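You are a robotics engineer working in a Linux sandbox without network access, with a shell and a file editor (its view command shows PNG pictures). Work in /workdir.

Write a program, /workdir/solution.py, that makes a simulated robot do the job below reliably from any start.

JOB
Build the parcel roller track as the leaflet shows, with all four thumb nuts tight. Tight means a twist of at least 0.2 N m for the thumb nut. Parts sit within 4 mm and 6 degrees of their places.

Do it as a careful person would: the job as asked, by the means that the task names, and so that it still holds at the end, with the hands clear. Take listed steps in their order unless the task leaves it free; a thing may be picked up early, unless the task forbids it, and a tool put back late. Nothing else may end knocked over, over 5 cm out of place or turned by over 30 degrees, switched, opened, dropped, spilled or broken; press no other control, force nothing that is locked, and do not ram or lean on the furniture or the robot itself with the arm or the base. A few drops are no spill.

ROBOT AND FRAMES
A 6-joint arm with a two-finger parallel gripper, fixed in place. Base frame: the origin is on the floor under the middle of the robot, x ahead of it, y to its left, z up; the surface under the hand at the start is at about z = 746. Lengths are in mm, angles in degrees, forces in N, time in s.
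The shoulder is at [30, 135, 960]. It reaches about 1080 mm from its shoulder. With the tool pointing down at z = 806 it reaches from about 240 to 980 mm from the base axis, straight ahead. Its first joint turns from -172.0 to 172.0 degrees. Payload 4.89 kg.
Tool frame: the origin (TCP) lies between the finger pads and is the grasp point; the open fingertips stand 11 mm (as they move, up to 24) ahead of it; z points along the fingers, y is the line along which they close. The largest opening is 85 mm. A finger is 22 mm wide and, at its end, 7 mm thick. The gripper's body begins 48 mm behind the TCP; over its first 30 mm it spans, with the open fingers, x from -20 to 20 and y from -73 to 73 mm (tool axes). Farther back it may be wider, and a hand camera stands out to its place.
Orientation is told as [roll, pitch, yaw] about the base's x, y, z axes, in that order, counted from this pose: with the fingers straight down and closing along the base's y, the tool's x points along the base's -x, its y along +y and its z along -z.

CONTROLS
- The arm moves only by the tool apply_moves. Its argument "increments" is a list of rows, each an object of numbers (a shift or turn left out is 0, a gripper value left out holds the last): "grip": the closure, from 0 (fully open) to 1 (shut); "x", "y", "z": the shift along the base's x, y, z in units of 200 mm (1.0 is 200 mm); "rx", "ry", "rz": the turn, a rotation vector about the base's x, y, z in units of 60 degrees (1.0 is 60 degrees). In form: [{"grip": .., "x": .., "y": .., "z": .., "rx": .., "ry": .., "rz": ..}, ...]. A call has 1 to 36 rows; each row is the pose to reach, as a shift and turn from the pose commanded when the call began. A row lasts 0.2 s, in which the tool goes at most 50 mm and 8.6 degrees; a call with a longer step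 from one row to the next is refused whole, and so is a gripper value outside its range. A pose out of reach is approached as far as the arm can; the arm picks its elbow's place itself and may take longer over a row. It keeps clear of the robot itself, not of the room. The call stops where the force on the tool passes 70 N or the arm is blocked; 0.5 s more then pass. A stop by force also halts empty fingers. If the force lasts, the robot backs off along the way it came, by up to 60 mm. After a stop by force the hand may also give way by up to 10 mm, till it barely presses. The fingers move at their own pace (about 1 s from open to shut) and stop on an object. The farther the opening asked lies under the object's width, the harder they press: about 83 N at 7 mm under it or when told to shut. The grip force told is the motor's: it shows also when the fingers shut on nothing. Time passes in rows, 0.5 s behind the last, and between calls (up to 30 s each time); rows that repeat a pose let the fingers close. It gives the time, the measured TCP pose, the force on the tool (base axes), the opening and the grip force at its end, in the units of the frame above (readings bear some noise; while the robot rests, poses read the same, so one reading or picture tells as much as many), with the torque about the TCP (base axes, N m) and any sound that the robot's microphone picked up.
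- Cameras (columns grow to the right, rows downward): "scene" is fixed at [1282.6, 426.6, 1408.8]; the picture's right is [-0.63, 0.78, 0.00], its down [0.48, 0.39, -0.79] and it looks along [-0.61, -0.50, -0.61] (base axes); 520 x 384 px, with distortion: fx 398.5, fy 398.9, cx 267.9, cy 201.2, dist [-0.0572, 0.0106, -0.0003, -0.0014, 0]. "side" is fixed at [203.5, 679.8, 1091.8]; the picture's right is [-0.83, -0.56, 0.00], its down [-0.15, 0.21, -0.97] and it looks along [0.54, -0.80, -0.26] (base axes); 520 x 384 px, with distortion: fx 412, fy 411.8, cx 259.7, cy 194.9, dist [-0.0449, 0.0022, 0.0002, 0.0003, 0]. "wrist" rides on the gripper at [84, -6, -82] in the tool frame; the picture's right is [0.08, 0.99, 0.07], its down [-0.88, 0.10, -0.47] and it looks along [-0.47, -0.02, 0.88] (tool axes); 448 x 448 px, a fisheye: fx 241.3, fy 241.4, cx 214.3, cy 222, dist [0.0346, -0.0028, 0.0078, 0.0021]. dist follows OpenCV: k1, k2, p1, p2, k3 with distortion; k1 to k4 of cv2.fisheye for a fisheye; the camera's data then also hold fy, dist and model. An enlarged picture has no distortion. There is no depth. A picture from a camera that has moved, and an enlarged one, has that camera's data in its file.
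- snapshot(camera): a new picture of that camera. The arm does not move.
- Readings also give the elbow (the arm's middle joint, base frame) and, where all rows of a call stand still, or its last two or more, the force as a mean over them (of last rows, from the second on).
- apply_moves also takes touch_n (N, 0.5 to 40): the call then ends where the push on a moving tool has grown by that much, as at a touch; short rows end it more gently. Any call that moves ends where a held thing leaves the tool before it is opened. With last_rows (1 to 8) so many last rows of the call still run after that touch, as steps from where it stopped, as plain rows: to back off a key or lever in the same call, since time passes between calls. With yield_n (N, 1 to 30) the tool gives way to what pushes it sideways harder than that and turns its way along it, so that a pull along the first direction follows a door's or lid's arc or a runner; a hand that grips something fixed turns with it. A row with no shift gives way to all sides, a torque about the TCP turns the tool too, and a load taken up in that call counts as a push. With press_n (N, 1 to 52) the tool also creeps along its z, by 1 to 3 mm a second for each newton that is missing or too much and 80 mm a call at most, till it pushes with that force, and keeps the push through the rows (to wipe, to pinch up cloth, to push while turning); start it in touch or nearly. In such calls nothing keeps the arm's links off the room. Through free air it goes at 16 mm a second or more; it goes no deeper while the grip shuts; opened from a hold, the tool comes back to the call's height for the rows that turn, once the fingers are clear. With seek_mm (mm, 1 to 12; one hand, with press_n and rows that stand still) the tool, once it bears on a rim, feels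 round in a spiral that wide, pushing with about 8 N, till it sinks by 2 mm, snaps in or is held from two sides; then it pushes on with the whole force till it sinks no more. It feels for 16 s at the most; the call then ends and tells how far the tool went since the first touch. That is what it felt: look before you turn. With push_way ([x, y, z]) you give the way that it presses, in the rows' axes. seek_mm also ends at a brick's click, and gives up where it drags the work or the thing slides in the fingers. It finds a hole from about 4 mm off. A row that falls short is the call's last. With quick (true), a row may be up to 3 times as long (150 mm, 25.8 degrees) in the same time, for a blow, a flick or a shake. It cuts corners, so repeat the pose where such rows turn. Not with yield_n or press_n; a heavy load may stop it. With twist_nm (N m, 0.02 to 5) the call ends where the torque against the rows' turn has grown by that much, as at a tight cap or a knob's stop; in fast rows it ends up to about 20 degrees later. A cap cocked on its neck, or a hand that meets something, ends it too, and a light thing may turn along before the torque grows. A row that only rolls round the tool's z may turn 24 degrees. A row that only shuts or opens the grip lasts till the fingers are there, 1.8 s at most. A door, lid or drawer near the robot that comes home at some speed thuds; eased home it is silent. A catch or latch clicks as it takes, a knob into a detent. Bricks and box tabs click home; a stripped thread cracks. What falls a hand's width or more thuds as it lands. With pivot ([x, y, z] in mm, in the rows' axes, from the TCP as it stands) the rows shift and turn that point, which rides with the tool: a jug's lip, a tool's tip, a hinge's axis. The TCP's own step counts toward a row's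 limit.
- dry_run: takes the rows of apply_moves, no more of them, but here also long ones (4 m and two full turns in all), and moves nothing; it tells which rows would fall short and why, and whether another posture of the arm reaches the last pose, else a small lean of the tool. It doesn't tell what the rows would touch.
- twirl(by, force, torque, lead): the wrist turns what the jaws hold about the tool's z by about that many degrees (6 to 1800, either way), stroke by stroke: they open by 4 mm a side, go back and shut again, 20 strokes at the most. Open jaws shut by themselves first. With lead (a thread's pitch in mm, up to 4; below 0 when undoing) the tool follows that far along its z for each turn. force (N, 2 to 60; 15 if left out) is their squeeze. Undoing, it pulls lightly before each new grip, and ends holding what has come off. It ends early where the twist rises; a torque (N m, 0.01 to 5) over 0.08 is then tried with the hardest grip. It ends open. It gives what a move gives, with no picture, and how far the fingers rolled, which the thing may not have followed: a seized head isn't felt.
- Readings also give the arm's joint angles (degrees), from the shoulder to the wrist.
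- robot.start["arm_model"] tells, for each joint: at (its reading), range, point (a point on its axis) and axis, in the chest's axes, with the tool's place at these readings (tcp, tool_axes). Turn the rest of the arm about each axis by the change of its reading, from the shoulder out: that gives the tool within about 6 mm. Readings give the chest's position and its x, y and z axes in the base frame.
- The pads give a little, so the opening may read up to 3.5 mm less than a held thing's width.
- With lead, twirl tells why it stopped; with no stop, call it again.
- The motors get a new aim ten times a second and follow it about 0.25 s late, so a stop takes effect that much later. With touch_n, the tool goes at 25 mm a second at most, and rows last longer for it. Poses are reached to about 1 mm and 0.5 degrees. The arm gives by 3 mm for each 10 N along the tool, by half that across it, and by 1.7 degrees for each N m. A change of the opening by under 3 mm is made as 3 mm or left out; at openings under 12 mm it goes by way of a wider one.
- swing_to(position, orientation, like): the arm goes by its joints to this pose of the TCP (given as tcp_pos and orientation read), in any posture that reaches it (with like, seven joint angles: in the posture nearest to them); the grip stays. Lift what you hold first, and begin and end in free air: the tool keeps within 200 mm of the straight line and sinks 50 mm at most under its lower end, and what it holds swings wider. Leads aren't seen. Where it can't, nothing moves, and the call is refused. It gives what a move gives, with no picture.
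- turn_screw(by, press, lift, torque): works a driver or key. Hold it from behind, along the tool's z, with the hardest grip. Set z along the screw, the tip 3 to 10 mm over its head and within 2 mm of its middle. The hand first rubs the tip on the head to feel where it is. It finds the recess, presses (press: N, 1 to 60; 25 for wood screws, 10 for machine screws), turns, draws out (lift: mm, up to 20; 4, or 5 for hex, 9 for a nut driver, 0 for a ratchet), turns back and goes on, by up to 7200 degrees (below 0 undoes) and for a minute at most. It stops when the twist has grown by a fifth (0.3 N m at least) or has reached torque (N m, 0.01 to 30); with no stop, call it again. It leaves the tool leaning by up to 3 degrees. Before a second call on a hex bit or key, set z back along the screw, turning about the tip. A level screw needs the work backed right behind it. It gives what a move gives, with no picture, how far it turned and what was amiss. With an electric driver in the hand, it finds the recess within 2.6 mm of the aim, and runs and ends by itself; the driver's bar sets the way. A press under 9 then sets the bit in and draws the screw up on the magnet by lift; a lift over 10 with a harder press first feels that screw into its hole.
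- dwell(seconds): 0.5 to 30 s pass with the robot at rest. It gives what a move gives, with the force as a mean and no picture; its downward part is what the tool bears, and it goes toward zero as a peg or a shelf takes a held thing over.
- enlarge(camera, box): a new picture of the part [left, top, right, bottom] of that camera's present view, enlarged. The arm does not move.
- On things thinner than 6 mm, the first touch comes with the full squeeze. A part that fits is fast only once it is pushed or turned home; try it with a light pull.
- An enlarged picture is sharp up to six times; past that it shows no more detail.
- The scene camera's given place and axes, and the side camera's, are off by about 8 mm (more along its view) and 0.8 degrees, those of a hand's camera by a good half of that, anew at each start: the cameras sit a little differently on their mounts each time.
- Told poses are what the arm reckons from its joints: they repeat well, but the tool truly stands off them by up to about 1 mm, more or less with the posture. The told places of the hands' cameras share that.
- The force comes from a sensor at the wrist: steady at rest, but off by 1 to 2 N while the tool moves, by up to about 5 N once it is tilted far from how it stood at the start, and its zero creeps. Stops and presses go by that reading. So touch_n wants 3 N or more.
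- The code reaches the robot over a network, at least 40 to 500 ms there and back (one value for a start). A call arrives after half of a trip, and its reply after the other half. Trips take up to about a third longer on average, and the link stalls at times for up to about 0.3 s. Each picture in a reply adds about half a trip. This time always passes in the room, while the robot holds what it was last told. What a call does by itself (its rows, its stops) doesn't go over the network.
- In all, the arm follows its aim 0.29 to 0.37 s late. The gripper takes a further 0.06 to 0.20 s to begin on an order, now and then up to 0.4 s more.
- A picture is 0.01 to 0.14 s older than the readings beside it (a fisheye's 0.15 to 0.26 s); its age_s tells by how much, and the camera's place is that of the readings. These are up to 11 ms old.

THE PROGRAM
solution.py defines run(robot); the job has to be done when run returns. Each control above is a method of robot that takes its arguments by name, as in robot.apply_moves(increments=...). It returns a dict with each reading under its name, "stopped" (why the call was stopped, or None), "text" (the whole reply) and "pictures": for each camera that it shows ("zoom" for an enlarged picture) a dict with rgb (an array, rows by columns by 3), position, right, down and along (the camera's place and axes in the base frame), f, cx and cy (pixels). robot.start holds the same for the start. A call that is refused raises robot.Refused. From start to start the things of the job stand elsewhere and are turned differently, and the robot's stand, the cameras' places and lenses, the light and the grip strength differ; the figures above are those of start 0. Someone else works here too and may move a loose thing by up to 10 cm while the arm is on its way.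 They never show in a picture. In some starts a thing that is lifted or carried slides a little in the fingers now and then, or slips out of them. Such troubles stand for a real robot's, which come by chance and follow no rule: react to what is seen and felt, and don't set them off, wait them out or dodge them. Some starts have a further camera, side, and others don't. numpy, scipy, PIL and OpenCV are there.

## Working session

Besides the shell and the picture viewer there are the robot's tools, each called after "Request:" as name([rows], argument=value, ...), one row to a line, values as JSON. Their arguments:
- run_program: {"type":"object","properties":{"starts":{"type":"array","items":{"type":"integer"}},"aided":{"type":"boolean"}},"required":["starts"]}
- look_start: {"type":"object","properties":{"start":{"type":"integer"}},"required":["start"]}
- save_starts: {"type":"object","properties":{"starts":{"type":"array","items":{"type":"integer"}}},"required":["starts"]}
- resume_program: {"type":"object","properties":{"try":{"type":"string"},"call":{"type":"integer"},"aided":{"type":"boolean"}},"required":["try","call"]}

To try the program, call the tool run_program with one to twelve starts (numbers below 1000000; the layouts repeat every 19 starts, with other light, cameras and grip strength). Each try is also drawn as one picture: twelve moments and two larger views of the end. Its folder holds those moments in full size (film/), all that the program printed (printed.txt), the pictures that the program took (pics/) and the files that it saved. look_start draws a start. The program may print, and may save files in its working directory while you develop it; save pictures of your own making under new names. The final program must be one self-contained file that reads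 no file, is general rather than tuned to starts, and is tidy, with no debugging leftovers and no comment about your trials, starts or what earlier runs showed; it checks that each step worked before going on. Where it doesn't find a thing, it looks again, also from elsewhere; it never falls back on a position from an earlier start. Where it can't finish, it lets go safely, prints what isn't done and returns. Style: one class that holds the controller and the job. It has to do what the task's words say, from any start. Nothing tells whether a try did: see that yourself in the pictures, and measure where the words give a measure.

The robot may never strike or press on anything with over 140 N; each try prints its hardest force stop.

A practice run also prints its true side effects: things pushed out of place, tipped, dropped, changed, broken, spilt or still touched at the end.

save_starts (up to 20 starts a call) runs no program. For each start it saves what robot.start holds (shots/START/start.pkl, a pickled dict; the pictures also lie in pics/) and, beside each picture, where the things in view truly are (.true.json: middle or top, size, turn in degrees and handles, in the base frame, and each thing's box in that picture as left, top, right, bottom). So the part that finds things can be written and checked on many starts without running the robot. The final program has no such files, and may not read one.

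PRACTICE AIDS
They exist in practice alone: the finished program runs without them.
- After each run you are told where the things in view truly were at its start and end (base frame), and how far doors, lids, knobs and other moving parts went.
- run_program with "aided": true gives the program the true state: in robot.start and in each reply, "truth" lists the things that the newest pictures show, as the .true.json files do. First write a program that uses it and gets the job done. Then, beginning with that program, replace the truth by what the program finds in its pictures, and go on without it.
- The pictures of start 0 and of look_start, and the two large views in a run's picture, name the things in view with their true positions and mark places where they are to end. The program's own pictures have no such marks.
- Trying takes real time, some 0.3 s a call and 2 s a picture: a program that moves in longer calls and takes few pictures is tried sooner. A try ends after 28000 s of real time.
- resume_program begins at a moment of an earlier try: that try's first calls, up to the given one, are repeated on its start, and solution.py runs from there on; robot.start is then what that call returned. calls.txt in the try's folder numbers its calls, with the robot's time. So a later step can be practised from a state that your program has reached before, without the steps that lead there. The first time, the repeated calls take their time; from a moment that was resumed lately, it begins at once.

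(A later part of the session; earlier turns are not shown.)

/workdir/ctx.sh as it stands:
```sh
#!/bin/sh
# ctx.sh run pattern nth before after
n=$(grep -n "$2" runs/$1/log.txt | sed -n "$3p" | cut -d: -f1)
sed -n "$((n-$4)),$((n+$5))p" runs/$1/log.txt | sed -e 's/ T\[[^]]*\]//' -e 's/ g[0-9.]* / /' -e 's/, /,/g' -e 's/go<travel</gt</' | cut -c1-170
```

View /workdir/pics/m.png

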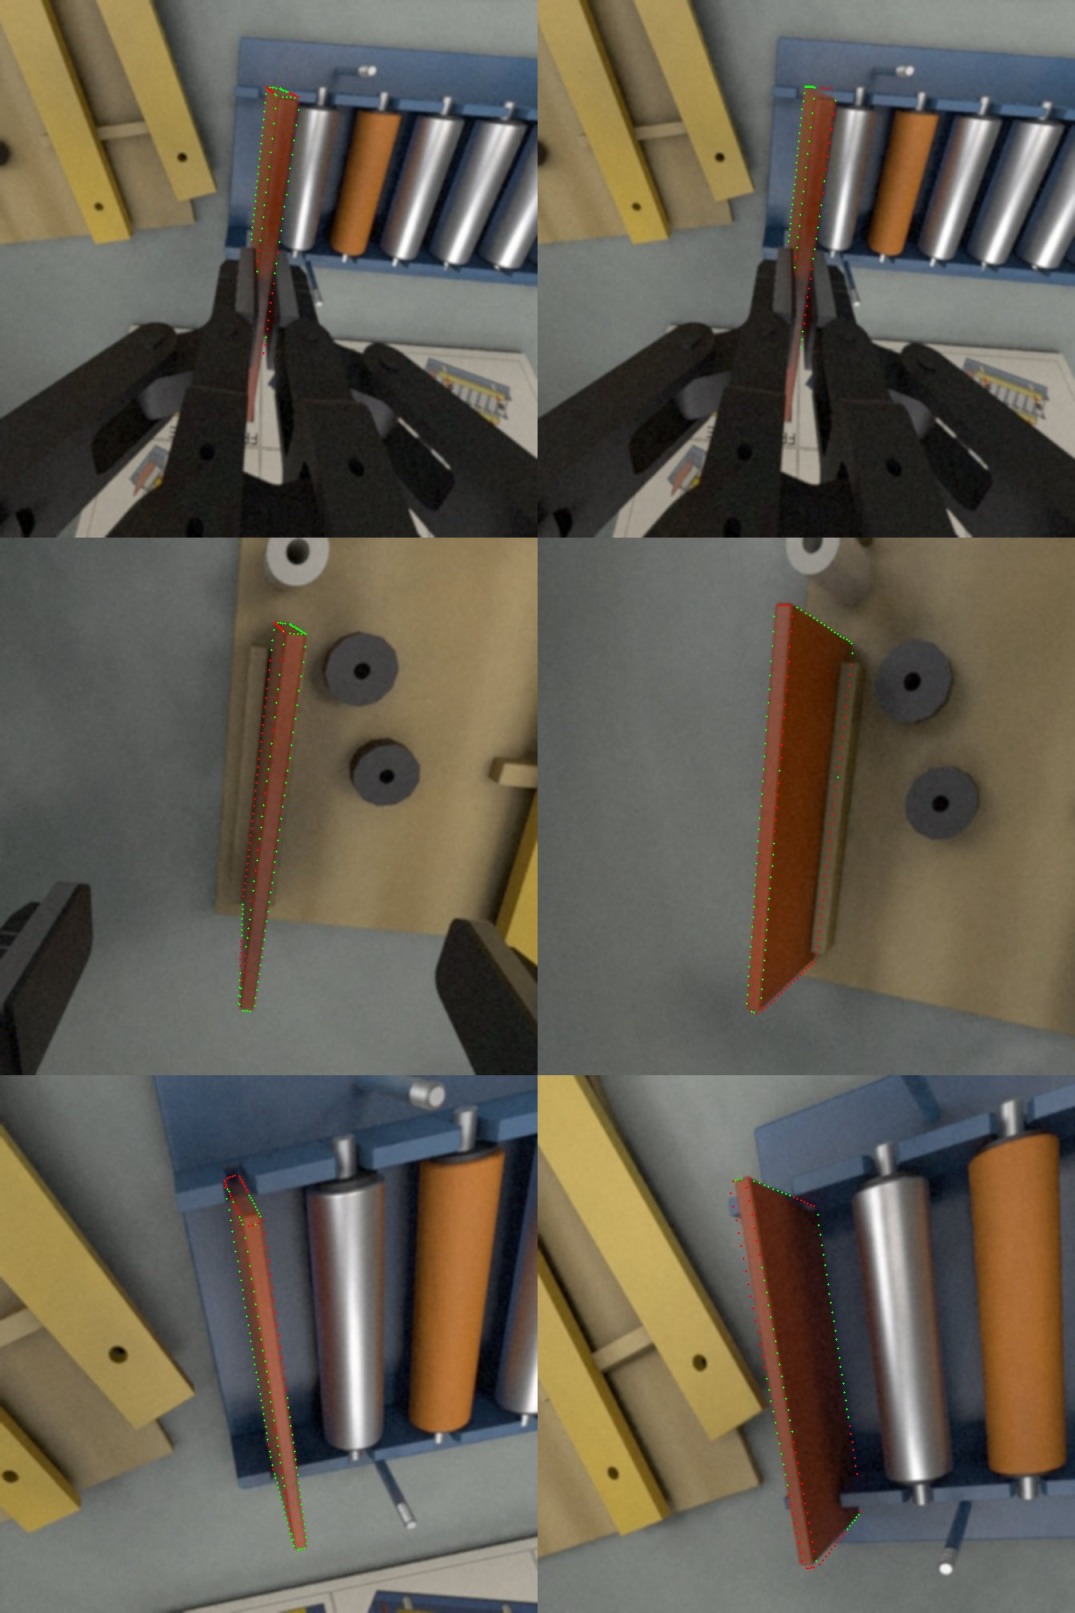

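```bash
cd /workdir; grep -l "sight_held200 thumb nut m0.55" runs/022_*/log.txt; ./ctx.sh 022_start41 "sight_held200" 1 4 14 | cut -c1-140; echo; grep -n "fit:scan.* thumb nut\|pin.* thumb nut" runs/022_start39/log.txt | head -12 | cut -c1-110; echo; grep "spacer m\|PRINT\|^STEP 1[012]\|^STEP 9" runs/022_start40/log.txt | grep -v "fit:examine\|is_seated\|sight_held" | head -50 | sed 's/, /,/g' | cut -c1-110
```

```text
runs/022_start41/log.txt
#710 t1370 feel<reach_for<fetch 14r d[0.1,0.2,-61.6] {'touch_n': 5} p[630.6,-275.3,777.4] o[0.1,0.1,-45.3] F[0.6,-0.2,-0.2] w32.9 
#711 t1372 grip<fetch 2r d[0.0,0.0,0.0]  p[630.6,-275.3,777.6] o[0.1,0.1,-45.3] F[0.6,0.3,0.5] w25.5 
#712 t1374 go<fetch 7r d[0.0,0.0,61.5]  p[630.6,-275.1,838.8] o[0.1,0.1,-45.3] F[-0.4,0.0,-1.1] w25.5 
#713 t1378 gt<insert 16r d[-110.2,505.3,38.9]  p[519.8,229.8,877.7] o[0.0,0.1,17.5] F[-0.2,0.0,-0.3] w25.5 
   fit:sight_held200 thumb nut m0.55 sc0.00 at[519.5,229.9,858.3] d[0.2,0.16,0.12] a[0.0,0.0,-0.0]
   best/45:sight_held201 thumb nut m0.97 sc0.00 at[519.5,229.8,863.0] d[0.0,-0.03,-4.7] a[0.0,-0.0,-0.0]
   of:sight_frame202 frame m0.94 sc0.00 at[603.3,118.6,743.7] d[-0.07,-0.09,-0.0] a[0.0,0.0,-0.0]
#716 t1381 go<insert 5r d[-0.5,-0.1,-29.5]  p[520.0,229.6,848.1] o[0.0,0.2,17.0] F[0.8,-0.5,-0.1] w25.5 
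#717 t1382 go<settle<insert 4r d[-0.1,0.1,0.1]  p[520.0,229.6,848.2] o[0.0,0.2,17.0] F[0.4,-0.3,-0.2] w25.5 
#718 t1384 feel<insert 6r d[-0.1,0.1,-8.0] {'touch_n': 4} p[519.8,230.0,840.9] o[0.0,0.0,17.0] F[2.3,1.2,0.5] w25.5 
#719 t1385 feel<insert 2r d[0.0,0.0,-3.6] {'touch_n': 5} p[519.7,229.8,837.9] o[0.0,0.1,17.0] F[0.9,-0.1,0.5] w25.5 stopped in row 2: TOUCH
#720 t1387 grip<let_go 2r d[0.0,0.0,0.0]  p[519.8,229.8,837.9] o[0.0,0.1,17.0] F[-0.1,-0.8,-0.2] w31.8 
#721 t1389 go<let_go 6r d[0.0,0.0,60.0]  p[519.5,229.7,898.1] o[0.0,0.1,17.0] F[0.2,-0.2,-1.6] w31.8 
   of:sight_frame203 frame m0.93 sc0.00 at[602.8,118.8,743.7] d[-0.12,0.04,0.0] a[0.0,-0.0,0.0]
   of:is_seated204 thumb nut m0.96 sc0.00 at[519.3,230.2,823.0] d[0.9,-1.6,-0.02] a[-0.0,0.0,0.0]
   of:sight_frame205 frame m0.93 sc0.00 at[602.9,118.7,743.8] d[-0.09,-0.07,0.0] a[0.0,-0.0,0.0]
#725 t1392 gt<reach_for 4r d[-1.0,0.0,-29.6]  p[518.1,229.8,868.1] o[0.0,0.2,23.6] F[0.2,0.0,-0.5] w31.8 
#726 t1393 go<settle<reach_for 4r d[0.2,-0.0,-9.2]  p[518.2,229.7,859.3] o[0.0,0.2,23.6] F[0.0,-0.3,-0.5] w31.8 
#727 t1395 feel<reach_for<tighten 6r d[0.1,0.0,-22.3] {'touch_n': 5} p[519.0,230.2,837.1] o[0.0,0.2,23.6] F[0.0,-0.2,-0.3] w31.8 

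218:   fit:scan72 thumb nut m0.62 sc0.90 at[404.5, -517.9, 763.9] d[-0.39, -0.43, -1.04] a[0.0, -0.0, -0.0]
219:   fit:scan73 thumb nut m0.88 sc0.84 at[577.0, -482.9, 765.3] d[0.12, 0.23, 0.39] a[-0.0, -0.0, -0.0]
220:   fit:scan74 thumb nut m0.64 sc0.84 at[537.5, -503.8, 764.3] d[-0.21, 0.12, -0.63] a[0.0, -0.0, -0.0]
315:   fit:scan104 thumb nut m0.35 sc0.86 at[322.0, -441.7, 762.8] d[-0.3, 0.85, -2.08] a[0.0, -0.0, 0.0]
490:   pin160 thumb nut m0.98 sc0.90 at[405.5, -518.2, 765.5] d[1.04, -0.22, 1.6] a[-0.0, -0.0, 0.0]
590:   pin169 thumb nut m0.98 sc0.84 at[577.0, -483.0, 765.6] d[0.02, -0.1, 0.3] a[0.0, 0.0, 0.0]
687:   pin178 thumb nut m0.98 sc0.84 at[537.8, -504.2, 765.2] d[0.29, -0.4, 0.93] a[-0.0, 0.0, -0.0]
791:   pin187 thumb nut m0.58 sc0.75 at[370.3, 155.5, 767.8] d[0.49, 1.49, 0.92] a[0.0, -0.0, -0.2]
795:   pin189 thumb nut m0.62 sc0.75 at[374.9, 160.0, 752.4] d[4.62, 4.48, -15.43] a[-16.0, -5.0, -8.2]
801:   pin191 thumb nut m0.48 sc0.74 at[303.2, 119.8, 807.4] d[10.12, 4.66, 22.53] a[65.7, -165.1, -25.0]
805:   pin193 thumb nut m0.50 sc0.51 at[270.9, 105.2, 806.3] d[7.38, 3.63, 26.75] a[173.5, 1.8, -25.2]
810:   pin195 thumb nut m0.49 sc0.63 at[293.2, 108.7, 791.9] d[4.16, 3.18, 25.03] a[-0.5, 4.3, -2.9]

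   fit:scan12 spacer m0.60 sc0.92 at[720.6,-316.7,772.8] d[-0.35,-0.29,0.23] a[-0.0,0.0,-0.0]
   fit:scan13 spacer m0.75 sc0.91 at[830.2,-234.7,773.3] d[-0.32,0.17,0.65] a[0.0,-0.0,0.0]
   fit:scan14 spacer m0.74 sc0.88 at[576.8,-223.4,770.0] d[-0.95,0.18,-2.62] a[-0.0,-0.0,0.0]
   fit:scan15 spacer m0.57 sc0.88 at[614.4,-349.5,769.1] d[-0.95,-1.04,-3.54] a[0.0,0.0,-0.0]
STEP 9 carry_out ('spacer',(-115,80,32),0)
   pin88 spacer m0.97 sc0.88 at[613.7,-350.5,766.1] d[-0.68,-1.04,-2.97] a[-0.0,-0.0,-0.0]
STEP 10 carry_out ('spacer',(115,80,32),0)
   pin95 spacer m0.99 sc0.91 at[830.4,-234.6,773.3] d[0.16,0.08,0.08] a[-0.0,-0.0,0.0]
PRINT Setback: the spacer isn't where it was seen.
   fit:scan97 spacer m0.91 sc0.81 at[830.5,-234.7,772.6] d[-0.18,0.34,-0.22] a[0.0,-0.0,0.0]
   pin98 spacer m0.99 sc0.81 at[830.4,-234.8,773.1] d[-0.09,-0.02,0.52] a[-0.0,0.0,-0.0]
PRINT Setback: the spacer isn't where it was seen.
   pin100 spacer m0.94 sc0.72 at[830.2,-234.5,773.8] d[2.54,-0.98,-13.97] a[-0.0,-0.0,-0.0]
   pin102 spacer m0.98 sc0.72 at[830.2,-234.3,773.9] d[-0.01,0.22,0.06] a[0.0,-0.0,-0.0]
PRINT Setback: the spacer isn't where it was seen.
   pin104 spacer m0.38 sc0.62 at[679.9,-69.2,805.2] d[-1.95,-4.71,9.37] a[3.0,-5.0,-9.9]
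   pin106 spacer m0.94 sc0.62 at[830.3,-234.4,773.6] d[2.92,-0.32,-14.2] a[0.0,-0.0,-0.0]
   pin108 spacer m0.99 sc0.62 at[830.2,-234.5,773.9] d[-0.08,-0.08,0.26] a[-0.0,0.0,-0.0]
PRINT Setback: the spacer isn't where it was seen.
   pin110 spacer m0.24 sc0.61 at[682.2,-271.3,846.0] d[9.91,5.96,36.22] a[-4.0,9.9,10.9]
   pin112 spacer m0.59 sc0.60 at[674.0,-42.5,739.6] d[0.92,3.5,-16.2] a[-3.9,-10.6,-6.7]
   pin114 spacer m0.43 sc0.59 at[832.5,-247.3,773.4] d[-7.84,1.95,17.53] a[-14.0,-7.5,5.4]
   pin116 spacer m0.95 sc0.91 at[830.3,-234.7,773.4] d[16.02,-0.63,-36.39] a[-0.0,-0.0,-4.5]
   pin118 spacer m1.00 sc0.91 at[830.5,-234.8,773.1] d[0.13,-0.18,-0.29] a[0.0,0.0,0.0]
PRINT Setback: the spacer isn't where it was seen.
   pin120 spacer m0.50 sc0.63 at[681.5,-179.9,764.5] d[-13.26,-0.09,-31.33] a[-9.0,-8.8,1.1]
   pin122 spacer m0.23 sc0.59 at[844.9,-200.1,827.2] d[-4.22,-2.62,17.37] a[-0.0,-0.0,-0.8]
   pin124 spacer m0.23 sc0.58 at[762.3,-235.8,825.9] d[-0.41,2.42,16.09] a[-0.0,0.0,-16.0]
   pin126 spacer m0.95 sc0.91 at[830.1,-234.5,773.9] d[15.79,-0.23,-35.9] a[-0.0,0.0,-16.1]
   pin128 spacer m1.00 sc0.91 at[830.4,-234.8,773.0] d[0.3,-0.32,-0.96] a[0.0,-0.0,0.0]
PRINT Setback: the spacer isn't where it was seen.
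   pin130 spacer m0.27 sc0.59 at[712.3,-275.8,826.2] d[2.54,1.49,16.36] a[-6.6,-1.4,-24.0]
   pin132 spacer m0.43 sc0.54 at[693.2,-47.0,772.0] d[-7.74,12.63,-15.8] a[-0.4,-4.2,19.3]
   pin134 spacer m0.43 sc0.53 at[702.8,-58.9,813.3] d[10.65,1.59,17.51] a[0.0,0.0,13.7]
   pin136 spacer m0.94 sc0.91 at[830.3,-234.5,773.4] d[16.2,-0.43,-36.43] a[-0.0,-0.0,-8.1]
   pin138 spacer m1.00 sc0.91 at[830.5,-234.8,772.7] d[0.2,-0.35,-0.74] a[0.0,-0.0,-0.0]
STEP 11 carry_out ('spacer',(-115,-80,32),0)
   pin145 spacer m0.95 sc0.88 at[575.6,-222.9,766.2] d[-1.25,0.5,-3.81] a[0.0,-0.0,-0.0]
STEP 12 carry_out ('spacer',(115,-80,32),0)
   pin151 spacer m0.98 sc0.92 at[720.4,-316.7,773.3] d[-0.15,0.06,0.42] a[-0.0,0.0,-0.0]
STEP 9 carry_out ('spacer',(-115,80,32),0)
STEP 10 carry_out ('spacer',(115,80,32),0)
STEP 11 carry_out ('spacer',(-115,-80,32),0)
STEP 12 carry_out ('spacer',(115,-80,32),0)
PRINT The roller track is built,with all four thumb nuts tight.
```

View /workdir/runs/022_start39/film.png

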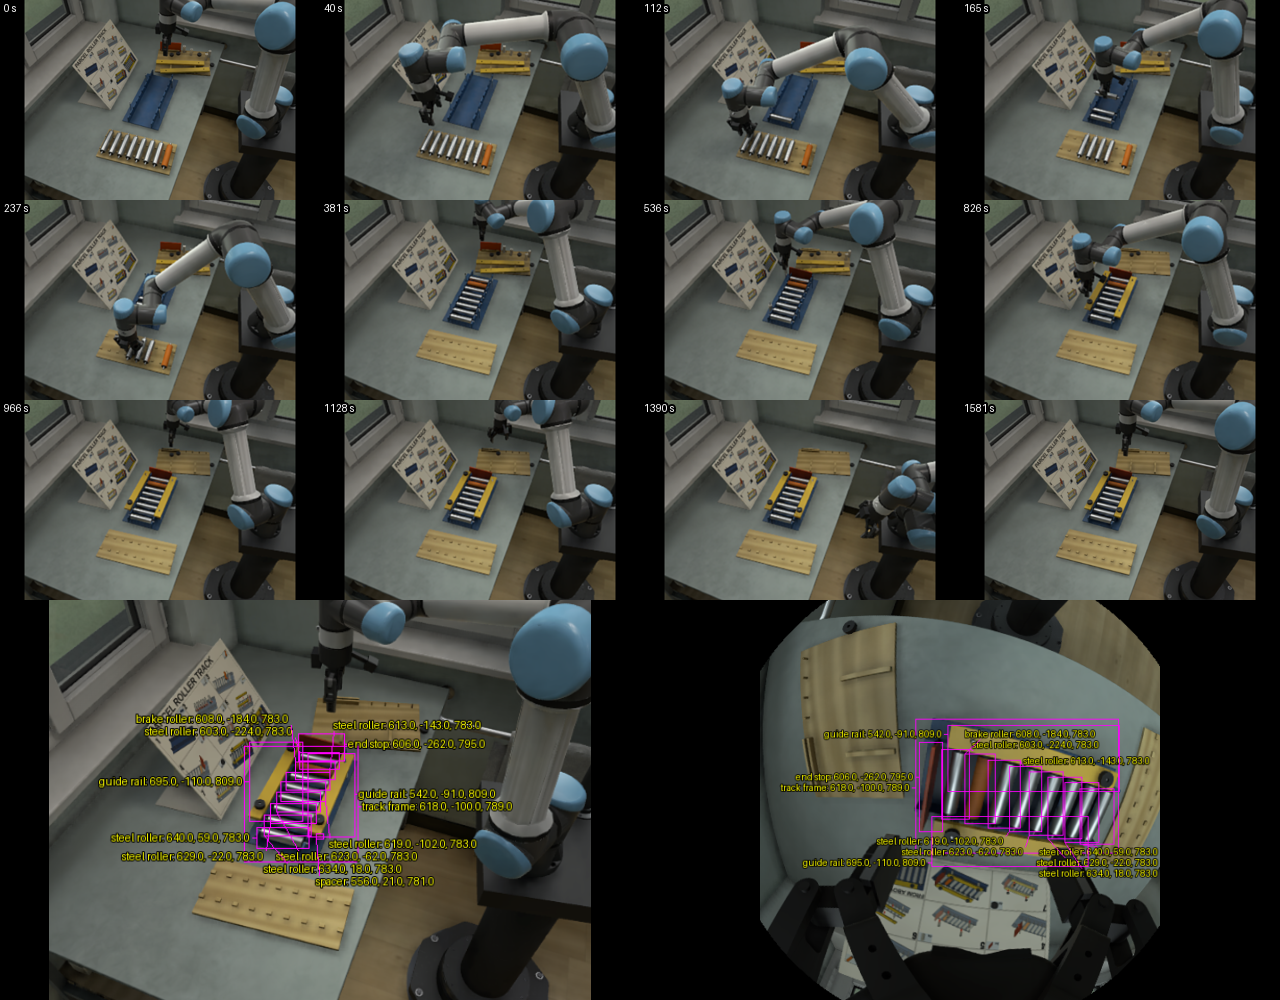

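```bash
cd /workdir && ls && wc -l src/* && cat src/a_vision.py
```

```text
__pycache__
base.py
build.sh
cal.pkl
cal3.npy
cases.pkl
collect.py
ctx.sh
dev.py
devrun.py
drv_full.py
ed.py
geo0.py
geo1.py
geo2.py
mont.py
o0.txt
o1.txt
old_d_job.py
pics
runs
scan0.pkl
scan1.pkl
shots
solution.py
src
src_v1
src_v2
start0
summ.py
summ2.py
t1.py
t10.py
t11.py
t12.py
t13.py
t2.py
t20.py
t21.py
t22.py
t3.py
t30.py
t31.py
t32.py
t33.py
t34.py
t35.py
t36.py
t4.py
t5.py
t6.py
t7.py
t8.py
t9.py
  407 src/a_vision.py
  165 src/b_find.py
   65 src/c_arm.py
  696 src/d_job.py
 1333 total
"""Builds the parcel roller track: rollers, end stop, spacers, guide rails and thumb nuts.

All things are found with the hand camera, by fitting the edges of their known shapes to enlarged
pictures. The kit's size, the table's height and the camera's seat are measured on the track frame.
Lengths are in mm, angles in degrees and poses are 4 x 4 matrices in the base frame.
"""
from functools import lru_cache
from itertools import product
from types import SimpleNamespace as Record

import cv2
import numpy as np
from scipy.spatial.transform import Rotation

X, Y, Z = np.eye(3)

# The kit at its nominal size. The frame's origin is under its middle, with x toward the end stop.
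NOTCHES = [-165.0 + 42 * k for k in range(8)]
STOP_SLOT = 168.0
STUDS = [(u, v) for v in (-80.0, 80.0) for u in (-115.0, 115.0)]
PLATE_TOP, WALL_TOP, STUD_TOP = 8.0, 46.0, 79.2
CUTS = [(u, 4.5, 30.0) for u in NOTCHES] + [(STOP_SLOT, 3.6, 14.0)]  # middle, half width, floor
TEETH = list(zip([-190.0] + [u + w for u, w, _ in CUTS], [u - w for u, w, _ in CUTS] + [190.0]))

# Each solid is (middle, half sizes, axis round which it is a cylinder or None for a box).
ROLLER = [((0, 0, 0), (55, 14, 14), 0), ((0, 0, 0), (57, 11.5, 11.5), 0), ((0, 0, 0), (69, 4, 4), 0)]
SOLIDS = {
    "steel roller": ROLLER,
    "brake roller": ROLLER,
    "end stop": [((0, 0, 0), (69, 3, 35), None)],
    "spacer": [((0, 0, 0), (9, 9, 24), 2)],
    "guide rail": [((0, 0, 0), (150, 17, 5), None)],
    "thumb nut": [((0, 0, 2.5), (13.75, 13.75, 5.5), 2), ((0, 0, -5.5), (8, 8, 2.5), 2)],
    "frame": [((0, 0, 5.5), (189.8, 97.8, 2), None)]
    + [((-13, v, 19), (177, 3, 11), None) for v in (-62, 62)]
    + [(((a + b) / 2, v, 27), ((b - a) / 2 - 1, 3, 19), None) for a, b in TEETH for v in (-62, 62)]
    + [((u, v, 42), (3, 3, 36), 2) for u, v in STUDS],
}

# How the logarithms of red, green and blue change across an edge, going out of a face of that look.
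ANY, DARK, BLUE, YELLOW, RED = range(5)
STEPS = np.array([[0, 0, 0], [1 / 3] * 3, [1, 0, -1], [-0.5, -0.5, 1], [-1, 1, 0]], np.float32)


# ---------------------------------------------------------------- poses

def unit(v):
    return v / (np.linalg.norm(v, axis=-1, keepdims=True) + 1e-12)


def turn(vector):
    """The matrix of a rotation vector in degrees."""
    return Rotation.from_rotvec(vector, degrees=True).as_matrix()


def turn_vector(matrix):
    return Rotation.from_matrix(matrix).as_rotvec(degrees=True)


def pose(place=(0, 0, 0), axes=None):
    result = np.eye(4)
    result[:3, 3] = place
    if axes is not None:
        result[:3, :3] = axes
    return result


def shifted(at, shift):
    return pose(at[:3, 3] + shift, at[:3, :3])


def carry(at, points):
    """Points given in the frame of a pose, in the frame that the pose is given in."""
    return np.asarray(points, float) @ at[:3, :3].T + at[:3, 3]


def within(at, points):
    """The reverse of carry."""
    return (np.asarray(points, float) - at[:3, 3]) @ at[:3, :3]


def heading(v):
    return float(np.degrees(np.arctan2(v[1], v[0])))


def angle_between(a, b):
    return float(np.degrees(np.arccos(np.clip(unit(a) @ unit(b), -1, 1))))


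def wrapped(angle):
    return (angle + 180) % 360 - 180


# ---------------------------------------------------------------- shapes

def thing(kind, at, size, solids=None):
    return Record(kind=kind, at=at, size=size, solids=solids or SOLIDS[kind], match=0.0)


def frame_solids(steps):
    """The solids of the frame with the parts of some steps built in."""
    solids = list(SOLIDS["frame"])
    for kind, place, yaw in steps:
        order = (1, 0, 2) if yaw else (0, 1, 2)
        solids += [(tuple(np.add(place, middle)), tuple(half[k] for k in order), None if axis is None else order[axis])
                   for middle, half, axis in SOLIDS[kind]]
    return solids


def distance_to(item, points):
    """How far points lie outside a thing (below 0: inside)."""
    local = within(item.at, points) / item.size
    least = np.full(local.shape[:-1], np.inf)
    for middle, half, axis in item.solids:
        over = np.abs(local - middle) - half
        if axis is not None:
            across = np.linalg.norm(np.delete(local - middle, axis, -1), axis=-1)
            over = np.stack([over[..., axis], across - half[axis - 1]], -1)
        least = np.minimum(least, np.linalg.norm(np.maximum(over, 0), axis=-1) + np.minimum(over.max(-1), 0))
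    return least * item.size


@lru_cache(maxsize=None)
def skin(solids):
    """Points spread over the surface of solids."""
    points = []
    for middle, half, axis in solids:
        ticks = [np.linspace(-1, 1, int(np.clip(h / 2.5 + 2, 3, 9))) for h in half]
        grid = np.array(list(product(*ticks)))
        grid = grid[np.abs(grid).max(1) == 1]
        if axis is not None:
            across = np.arange(3) != axis
            grid[:, across] /= np.maximum(np.linalg.norm(grid[:, across], axis=1, keepdims=True), 1)
        points.append(grid * half + middle)
    return np.vstack(points)


def outline(item):
    return carry(item.at, skin(tuple(item.solids)) * item.size)


def core(item):
    """Points well inside a part."""
    return carry(item.at, np.array(list(product((-0.5, 0, 0.5), repeat=3))) * item.solids[0][1] * item.size)


def radius_of(item):
    return np.linalg.norm(outline(item) - item.at[:3, 3], axis=1).max()


def hidden_by(item, points, eye):
    """Which points a thing hides from the eye."""
    local = within(item.at, points) / item.size
    ray = within(item.at, eye) / item.size - local + 1e-9
    hidden = np.zeros(len(local), bool)
    for middle, half, axis in item.solids:
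        start, half = local - middle, np.array(half) - 0.3
        a, b = (-half - start) / ray, (half - start) / ray
        enter, leave = np.minimum(a, b).max(1), np.maximum(a, b).min(1)
        if axis is not None:
            s, r = np.delete(start, axis, 1), np.delete(ray, axis, 1)
            rr = (r * r).sum(1)
            nearest = -(s * r).sum(1) / rr
            spread = np.sqrt(np.maximum(nearest ** 2 - ((s * s).sum(1) - half[axis - 1] ** 2) / rr, 0))
            enter, leave = np.maximum(enter, nearest - spread), np.minimum(leave, nearest + spread)
        hidden |= np.maximum(enter, 0) < np.minimum(leave, 1)
    return hidden


def line_edge(a, b, out, look, step):
    """Samples of a straight edge; each row holds point, tangent, outward direction and look."""
    a, b = np.asarray(a, float), np.asarray(b, float)
    n = max(1, round(np.linalg.norm(b - a) / step))
    points = a + np.outer((np.arange(n) + 0.5) / n, b - a)
    return np.hstack([points, np.tile([*unit(b - a), *out, look], (n, 1))])


def ring_edge(middle, axis, radius, look, n, eye=None):
    """Samples of the rim of a face that looks along axis; given the eye, only its part in the outline."""
    angles = np.arange(n) * 2 * np.pi / n
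    out = np.outer(np.cos(angles), Y) + np.outer(np.sin(angles), np.cross(axis, Y))
    points = middle + radius * out
    rows = np.column_stack([points, np.cross(axis, out), out, np.full(n, look)])
    if eye is None:
        return rows
    rows[:, 6:9] += axis
    return rows[(((eye - points) * out).sum(1) > 0) != ((eye - points) @ axis > 0)]


def flank_edges(a, b, radius, eye, look, step):
    """The two lines in the outline of a cylinder from a to b."""
    axis = unit(b - a)
    toward = eye - a - (eye - a) @ axis * axis
    if np.linalg.norm(toward) < 1.5 * radius:
        return []
    near = radius / np.linalg.norm(toward)
    outs = [near * unit(toward) + side * np.sqrt(1 - near ** 2) * np.cross(axis, unit(toward)) for side in (-1, 1)]
    return [line_edge(a + radius * out, b + radius * out, out, look, step) for out in outs]


def box_edges(middle, half, eye, look, step, creases=True):
    rows = []
    for (i, j, k), si, sj in product(((0, 1, 2), (1, 2, 0), (2, 0, 1)), (-1, 1), (-1, 1)):
        a, b, along = si * np.eye(3)[i], sj * np.eye(3)[j], np.eye(3)[k] * (half[k] - 1)
        centre = np.asarray(middle) + a * half[i] + b * half[j]
        facing = int((eye - centre) @ a > 0) + int((eye - centre) @ b > 0)
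        if facing == 1 or facing == 2 and creases:
            rows.append(line_edge(centre - along, centre + along, a + b, look if facing == 1 else ANY,
                                  min(step, half[k] / 3)))
    return rows


def stud_edges(top, eye):
    return flank_edges(top - 11.5 * Z, top - 1.5 * Z, 3.0, eye, ANY, 1) + [ring_edge(top, Z, 2.0, ANY, 20)]


@lru_cache(maxsize=1)
def wall_edges():
    rows = []
    for (a, b), v in product(TEETH, (-62, 62)):
        rows += [line_edge((a + 4, v + s, WALL_TOP), (b - 4, v + s, WALL_TOP), s * Y, ANY, 6) for s in (-3, 3)]
    for (u, half, _), v, side in product(CUTS, (-62, 62), (-1, 1)):
        lip = u + side * (half + 2)
        rows.append(line_edge((lip, v - 2.4, WALL_TOP), (lip, v + 2.4, WALL_TOP), X, ANY, 1.6))
    return rows


def edges_of(kind, eye):
    """The edges that a thing shows to an eye, both in the thing's own frame."""
    if kind == "frame":
        rows = box_edges(*SOLIDS[kind][0][:2], eye, BLUE, 5, creases=False) + wall_edges()
        for u, v in STUDS:
            rows += stud_edges(np.array([u, v, STUD_TOP]), eye)
    elif kind == "railed frame":
        rows = [edges_of("frame", eye), *box_edges((STOP_SLOT, 0, 49), (3, 69, 35), eye, RED, 5)]
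        for v in (-80, 80):
            rows += box_edges((0, v, 61), (150, 17, 5), eye, YELLOW, 4)
    elif kind == "end stop":
        rows = box_edges(*SOLIDS[kind][0][:2], eye, RED, 4)
    elif kind == "guide rail":
        up = Z * np.sign(eye[2])
        rows = box_edges(*SOLIDS[kind][0][:2], eye, YELLOW, 6)
        rows += [ring_edge(u * X + 5 * up, up, 4.0, DARK, 20) for u in (-115, 115)]
    elif kind == "spacer":
        up = Z if eye[2] > 0 else -Z
        rows = flank_edges(-23 * Z, 23 * Z, 9.0, eye, ANY, 3)
        rows += [ring_edge(24 * up, up, 9.0, ANY, 40), ring_edge(24 * up, up, 3.5, DARK, 20),
                 ring_edge(-24 * up, -up, 9.0, ANY, 24, eye)]
    elif kind == "thumb nut":
        rows = flank_edges(-2 * Z, 7 * Z, 13.75, eye, ANY, 3)
        if eye[2] > 0:
            rows += [ring_edge(8 * Z, Z, 13.75, ANY, 48), ring_edge(8 * Z, Z, 3.2, DARK, 24),
                     ring_edge(-3 * Z, -Z, 13.75, ANY, 24, eye)]
        else:
            rows += [ring_edge(-3 * Z, -Z, 13.75, ANY, 48), ring_edge(-8 * Z, -Z, 3.2, DARK, 24),
                     ring_edge(-8 * Z, -Z, 8.0, ANY, 24), ring_edge(8 * Z, Z, 13.75, ANY, 24, eye)]
    else:
        rows = flank_edges(-53 * X, 53 * X, 14.0, eye, ANY, 5)
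        for end in (-X, X):
            rows += flank_edges(59 * end, 68 * end, 4.0, eye, ANY, 2)
            rows += [ring_edge(55 * end, end, 13.0, ANY, 32), ring_edge(57 * end, end, 11.5, ANY, 40, eye),
                     ring_edge(68.7 * end, end, 3.6, ANY, 12, eye)]
    return np.vstack(rows)


# ---------------------------------------------------------------- pictures

def camera_pose(picture):
    axes = np.column_stack([picture["right"], picture["down"], picture["along"]])
    return pose(picture["position"], Rotation.from_matrix(axes).as_matrix())


def view_of(picture, seat, gripper):
    """An enlarged picture made ready for measuring. seat.error corrects the camera's told pose."""
    rgb = cv2.GaussianBlur(np.asarray(picture["rgb"], np.float32), (0, 0), 0.8)
    return Record(rgb=rgb, told=camera_pose(picture), seat=seat, gripper=gripper,
                  f=picture["f"], centre=np.array([picture["cx"], picture["cy"]]))


def eye_of(view):
    return view.told @ view.seat.error


def project(view, points):
    local = within(eye_of(view), points)
    return view.centre + view.f * local[..., :2] / np.maximum(local[..., 2:], 1.0)


def in_picture(view, pixels, margin=2):
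    return ((pixels >= margin) & (pixels < np.array(view.rgb.shape[1::-1]) - 1 - margin)).all(-1)


def colours_at(view, pixels):
    return cv2.remap(view.rgb, pixels.astype(np.float32), None, cv2.INTER_LINEAR, borderMode=cv2.BORDER_REPLICATE)


def logs(rgb):
    return np.log(rgb + 8)


def strength(change, looks):
    """How well changes of log colour suit edges of the given looks."""
    return np.where(looks == ANY, np.sqrt((change ** 2).mean(-1)), (change * STEPS[looks]).sum(-1))


def visible_edges(item, view, others):
    """The samples of a thing's edges that a view shows: points, pixels, outward normals and looks."""
    eye = eye_of(view)[:3, 3]
    rows = edges_of(item.kind, within(item.at, eye) / item.size)
    points = carry(item.at, rows[:, :3] * item.size)
    keep = in_picture(view, project(view, points), 4)
    for other in [item, *others, view.gripper]:
        if keep.any():
            keep[keep] = ~hidden_by(other, points[keep], eye)
    rows, points = rows[keep], points[keep]
    pixels = project(view, points)
    along, out = (project(view, points + 0.1 * rows[:, k:k + 3] @ item.at[:3, :3].T) - pixels for k in (3, 6))
    normals = unit(along[:, ::-1] * [1, -1])
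    normals[(normals * out).sum(1) < 0] *= -1
    return points, pixels, normals, rows[:, 9].astype(int)


def find_edges(view, pixels, normals, looks, reach):
    """How many pixels along its normal each sample's edge lies (nan: none within reach)."""
    n = int(min(reach.max(), 60)) + 4
    steps = np.arange(-n, n + 1)
    across = pixels[:, None] + steps[:, None] * normals[:, None]
    along = (normals[:, ::-1] * [1, -1])[:, None]
    profile = np.mean([colours_at(view, across + k * along) for k in (-1.2, 0, 1.2)], 0)
    power = strength(np.gradient(logs(profile), axis=1), looks[:, None])
    peak = (power >= np.roll(power, 1, 1)) & (power > np.roll(power, -1, 1)) & (power > 0.014)
    worth = np.sqrt(np.clip(power, 0, 0.12)) * np.exp(-(steps / reach[:, None]) ** 2)
    worth *= peak & (np.abs(steps) <= np.minimum(reach[:, None] + 0.5, n - 4))
    best, each = np.clip(worth.argmax(1), 3, 2 * n - 3), np.arange(len(pixels))
    # The logarithm pulls an edge to its dark side, so its exact place is taken from the plain colours.
    slope = np.linalg.norm(np.gradient(profile, axis=1), axis=2)
    best += np.argmax([slope[each, best + k] for k in (-1, 0, 1)], 0) - 1
    a, b, c = (slope[each, best + k] for k in (-1, 0, 1))
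    exact = steps[best] + np.clip(0.5 * (c - a) / np.maximum(2 * b - a - c, 1e-6), -0.5, 0.5)
    return np.where(worth.max(1) > 0, exact, np.nan)


def edge_misses(item, view, others, reach):
    """For each visible sample: its point, the normal of the plane of sight that holds the edge
    found for it, its distance from that plane and the size of a pixel there."""
    points, pixels, normals, looks = visible_edges(item, view, others)
    if not len(points):
        return points, points, np.zeros(0), np.zeros(0)
    eye = eye_of(view)
    planes = np.column_stack([normals, -(normals * (pixels - view.centre)).sum(1) / view.f])
    grain = within(eye, points)[:, 2] / view.f / np.linalg.norm(planes, axis=1)
    offsets = find_edges(view, pixels, normals, looks, np.maximum(reach / grain, 2.0))
    return points, unit(planes) @ eye[:3, :3].T, -offsets * grain, grain


def fit(item, views, slack, reaches=(3, 1.5, 0.8, 0.5), others=(), axes=np.eye(3), calibrate=False):
    """Moves a thing till its edges lie on those in the views; item.match tells the share that do.

    slack is how far it is expected to be off: three shifts and three turns about axes. With
    calibrate, its size and the camera's seat are fitted too.
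    """
    seat = views[0].seat
    prior = 1 / np.array([*slack[:3], *np.radians(slack[3:]), 0.05, 5, 5, 5, 0.01, 0.01, 0.01])[:13 if calibrate else 6]
    gone = np.zeros(len(prior))
    if calibrate:
        gone[7:] = [*seat.error[:3, 3], *np.radians(turn_vector(seat.error[:3, :3]))]
    for reach in reaches:
        rows, misses, grains = [], [], []
        for view in views:
            points, planes, miss, grain = edge_misses(item, view, others, reach)
            arm, eye = points - item.at[:3, 3], eye_of(view)
            rows.append(np.column_stack([
                planes @ axes, np.cross(arm, planes) @ axes, (planes * arm).sum(1),
                -planes @ eye[:3, :3], np.cross(planes, points - eye[:3, 3]) @ eye[:3, :3]])[:, :len(prior)])
            misses.append(miss)
            grains.append(grain)
        rows, miss, grain = np.vstack(rows), np.concatenate(misses), np.concatenate(grains)
        found = np.isfinite(miss)
        if found.sum() < 10:
            item.match = 0.0
            return item
        rows, miss, noise = rows[found], miss[found], np.hypot(0.4 * grain[found], 0.12)
        step = np.zeros(len(prior))
        for width in (1, 0.6, 0.35, 0.2):
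            weight = 0.25 / noise ** 2 / (1 + ((miss + rows @ step) / np.maximum(width * reach, noise)) ** 2) ** 2
            step = -np.linalg.solve(rows.T * weight @ rows + np.diag(prior ** 2),
                                    rows.T * weight @ miss + prior ** 2 * gone)
        gone += step
        item.at = pose(item.at[:3, 3] + axes @ step[:3], turn(np.degrees(axes @ step[3:6])) @ item.at[:3, :3])
        if calibrate:
            item.size *= 1 + step[6]
            seat.error = seat.error @ pose(step[7:10], turn(np.degrees(step[10:])))
        item.match = (np.abs(miss + rows @ step) < 2.5 * noise).sum() / max(len(found), 40 * len(views))
    return item


def plan_of(views, middle, half, grain, axes=np.eye(3)):
    """The views laid on a square of the plane through middle: colours, where they hold, and the points."""
    ticks = np.arange(-half, half, grain)
    points = middle + ticks[None, :, None] * axes[:, 0] + ticks[:, None, None] * axes[:, 1]
    total, weights = np.zeros(points.shape, np.float32), np.zeros(points.shape[:2], np.float32)
    for view in views:
        pixels = project(view, points)
        weight = np.clip(np.minimum(pixels, np.array(view.rgb.shape[1::-1]) - 1 - pixels).min(-1), 0, 30)
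        total += colours_at(view, pixels) * weight[..., None]
        weights += weight
    return total / np.maximum(weights, 1e-6)[..., None], weights > 0, points
```

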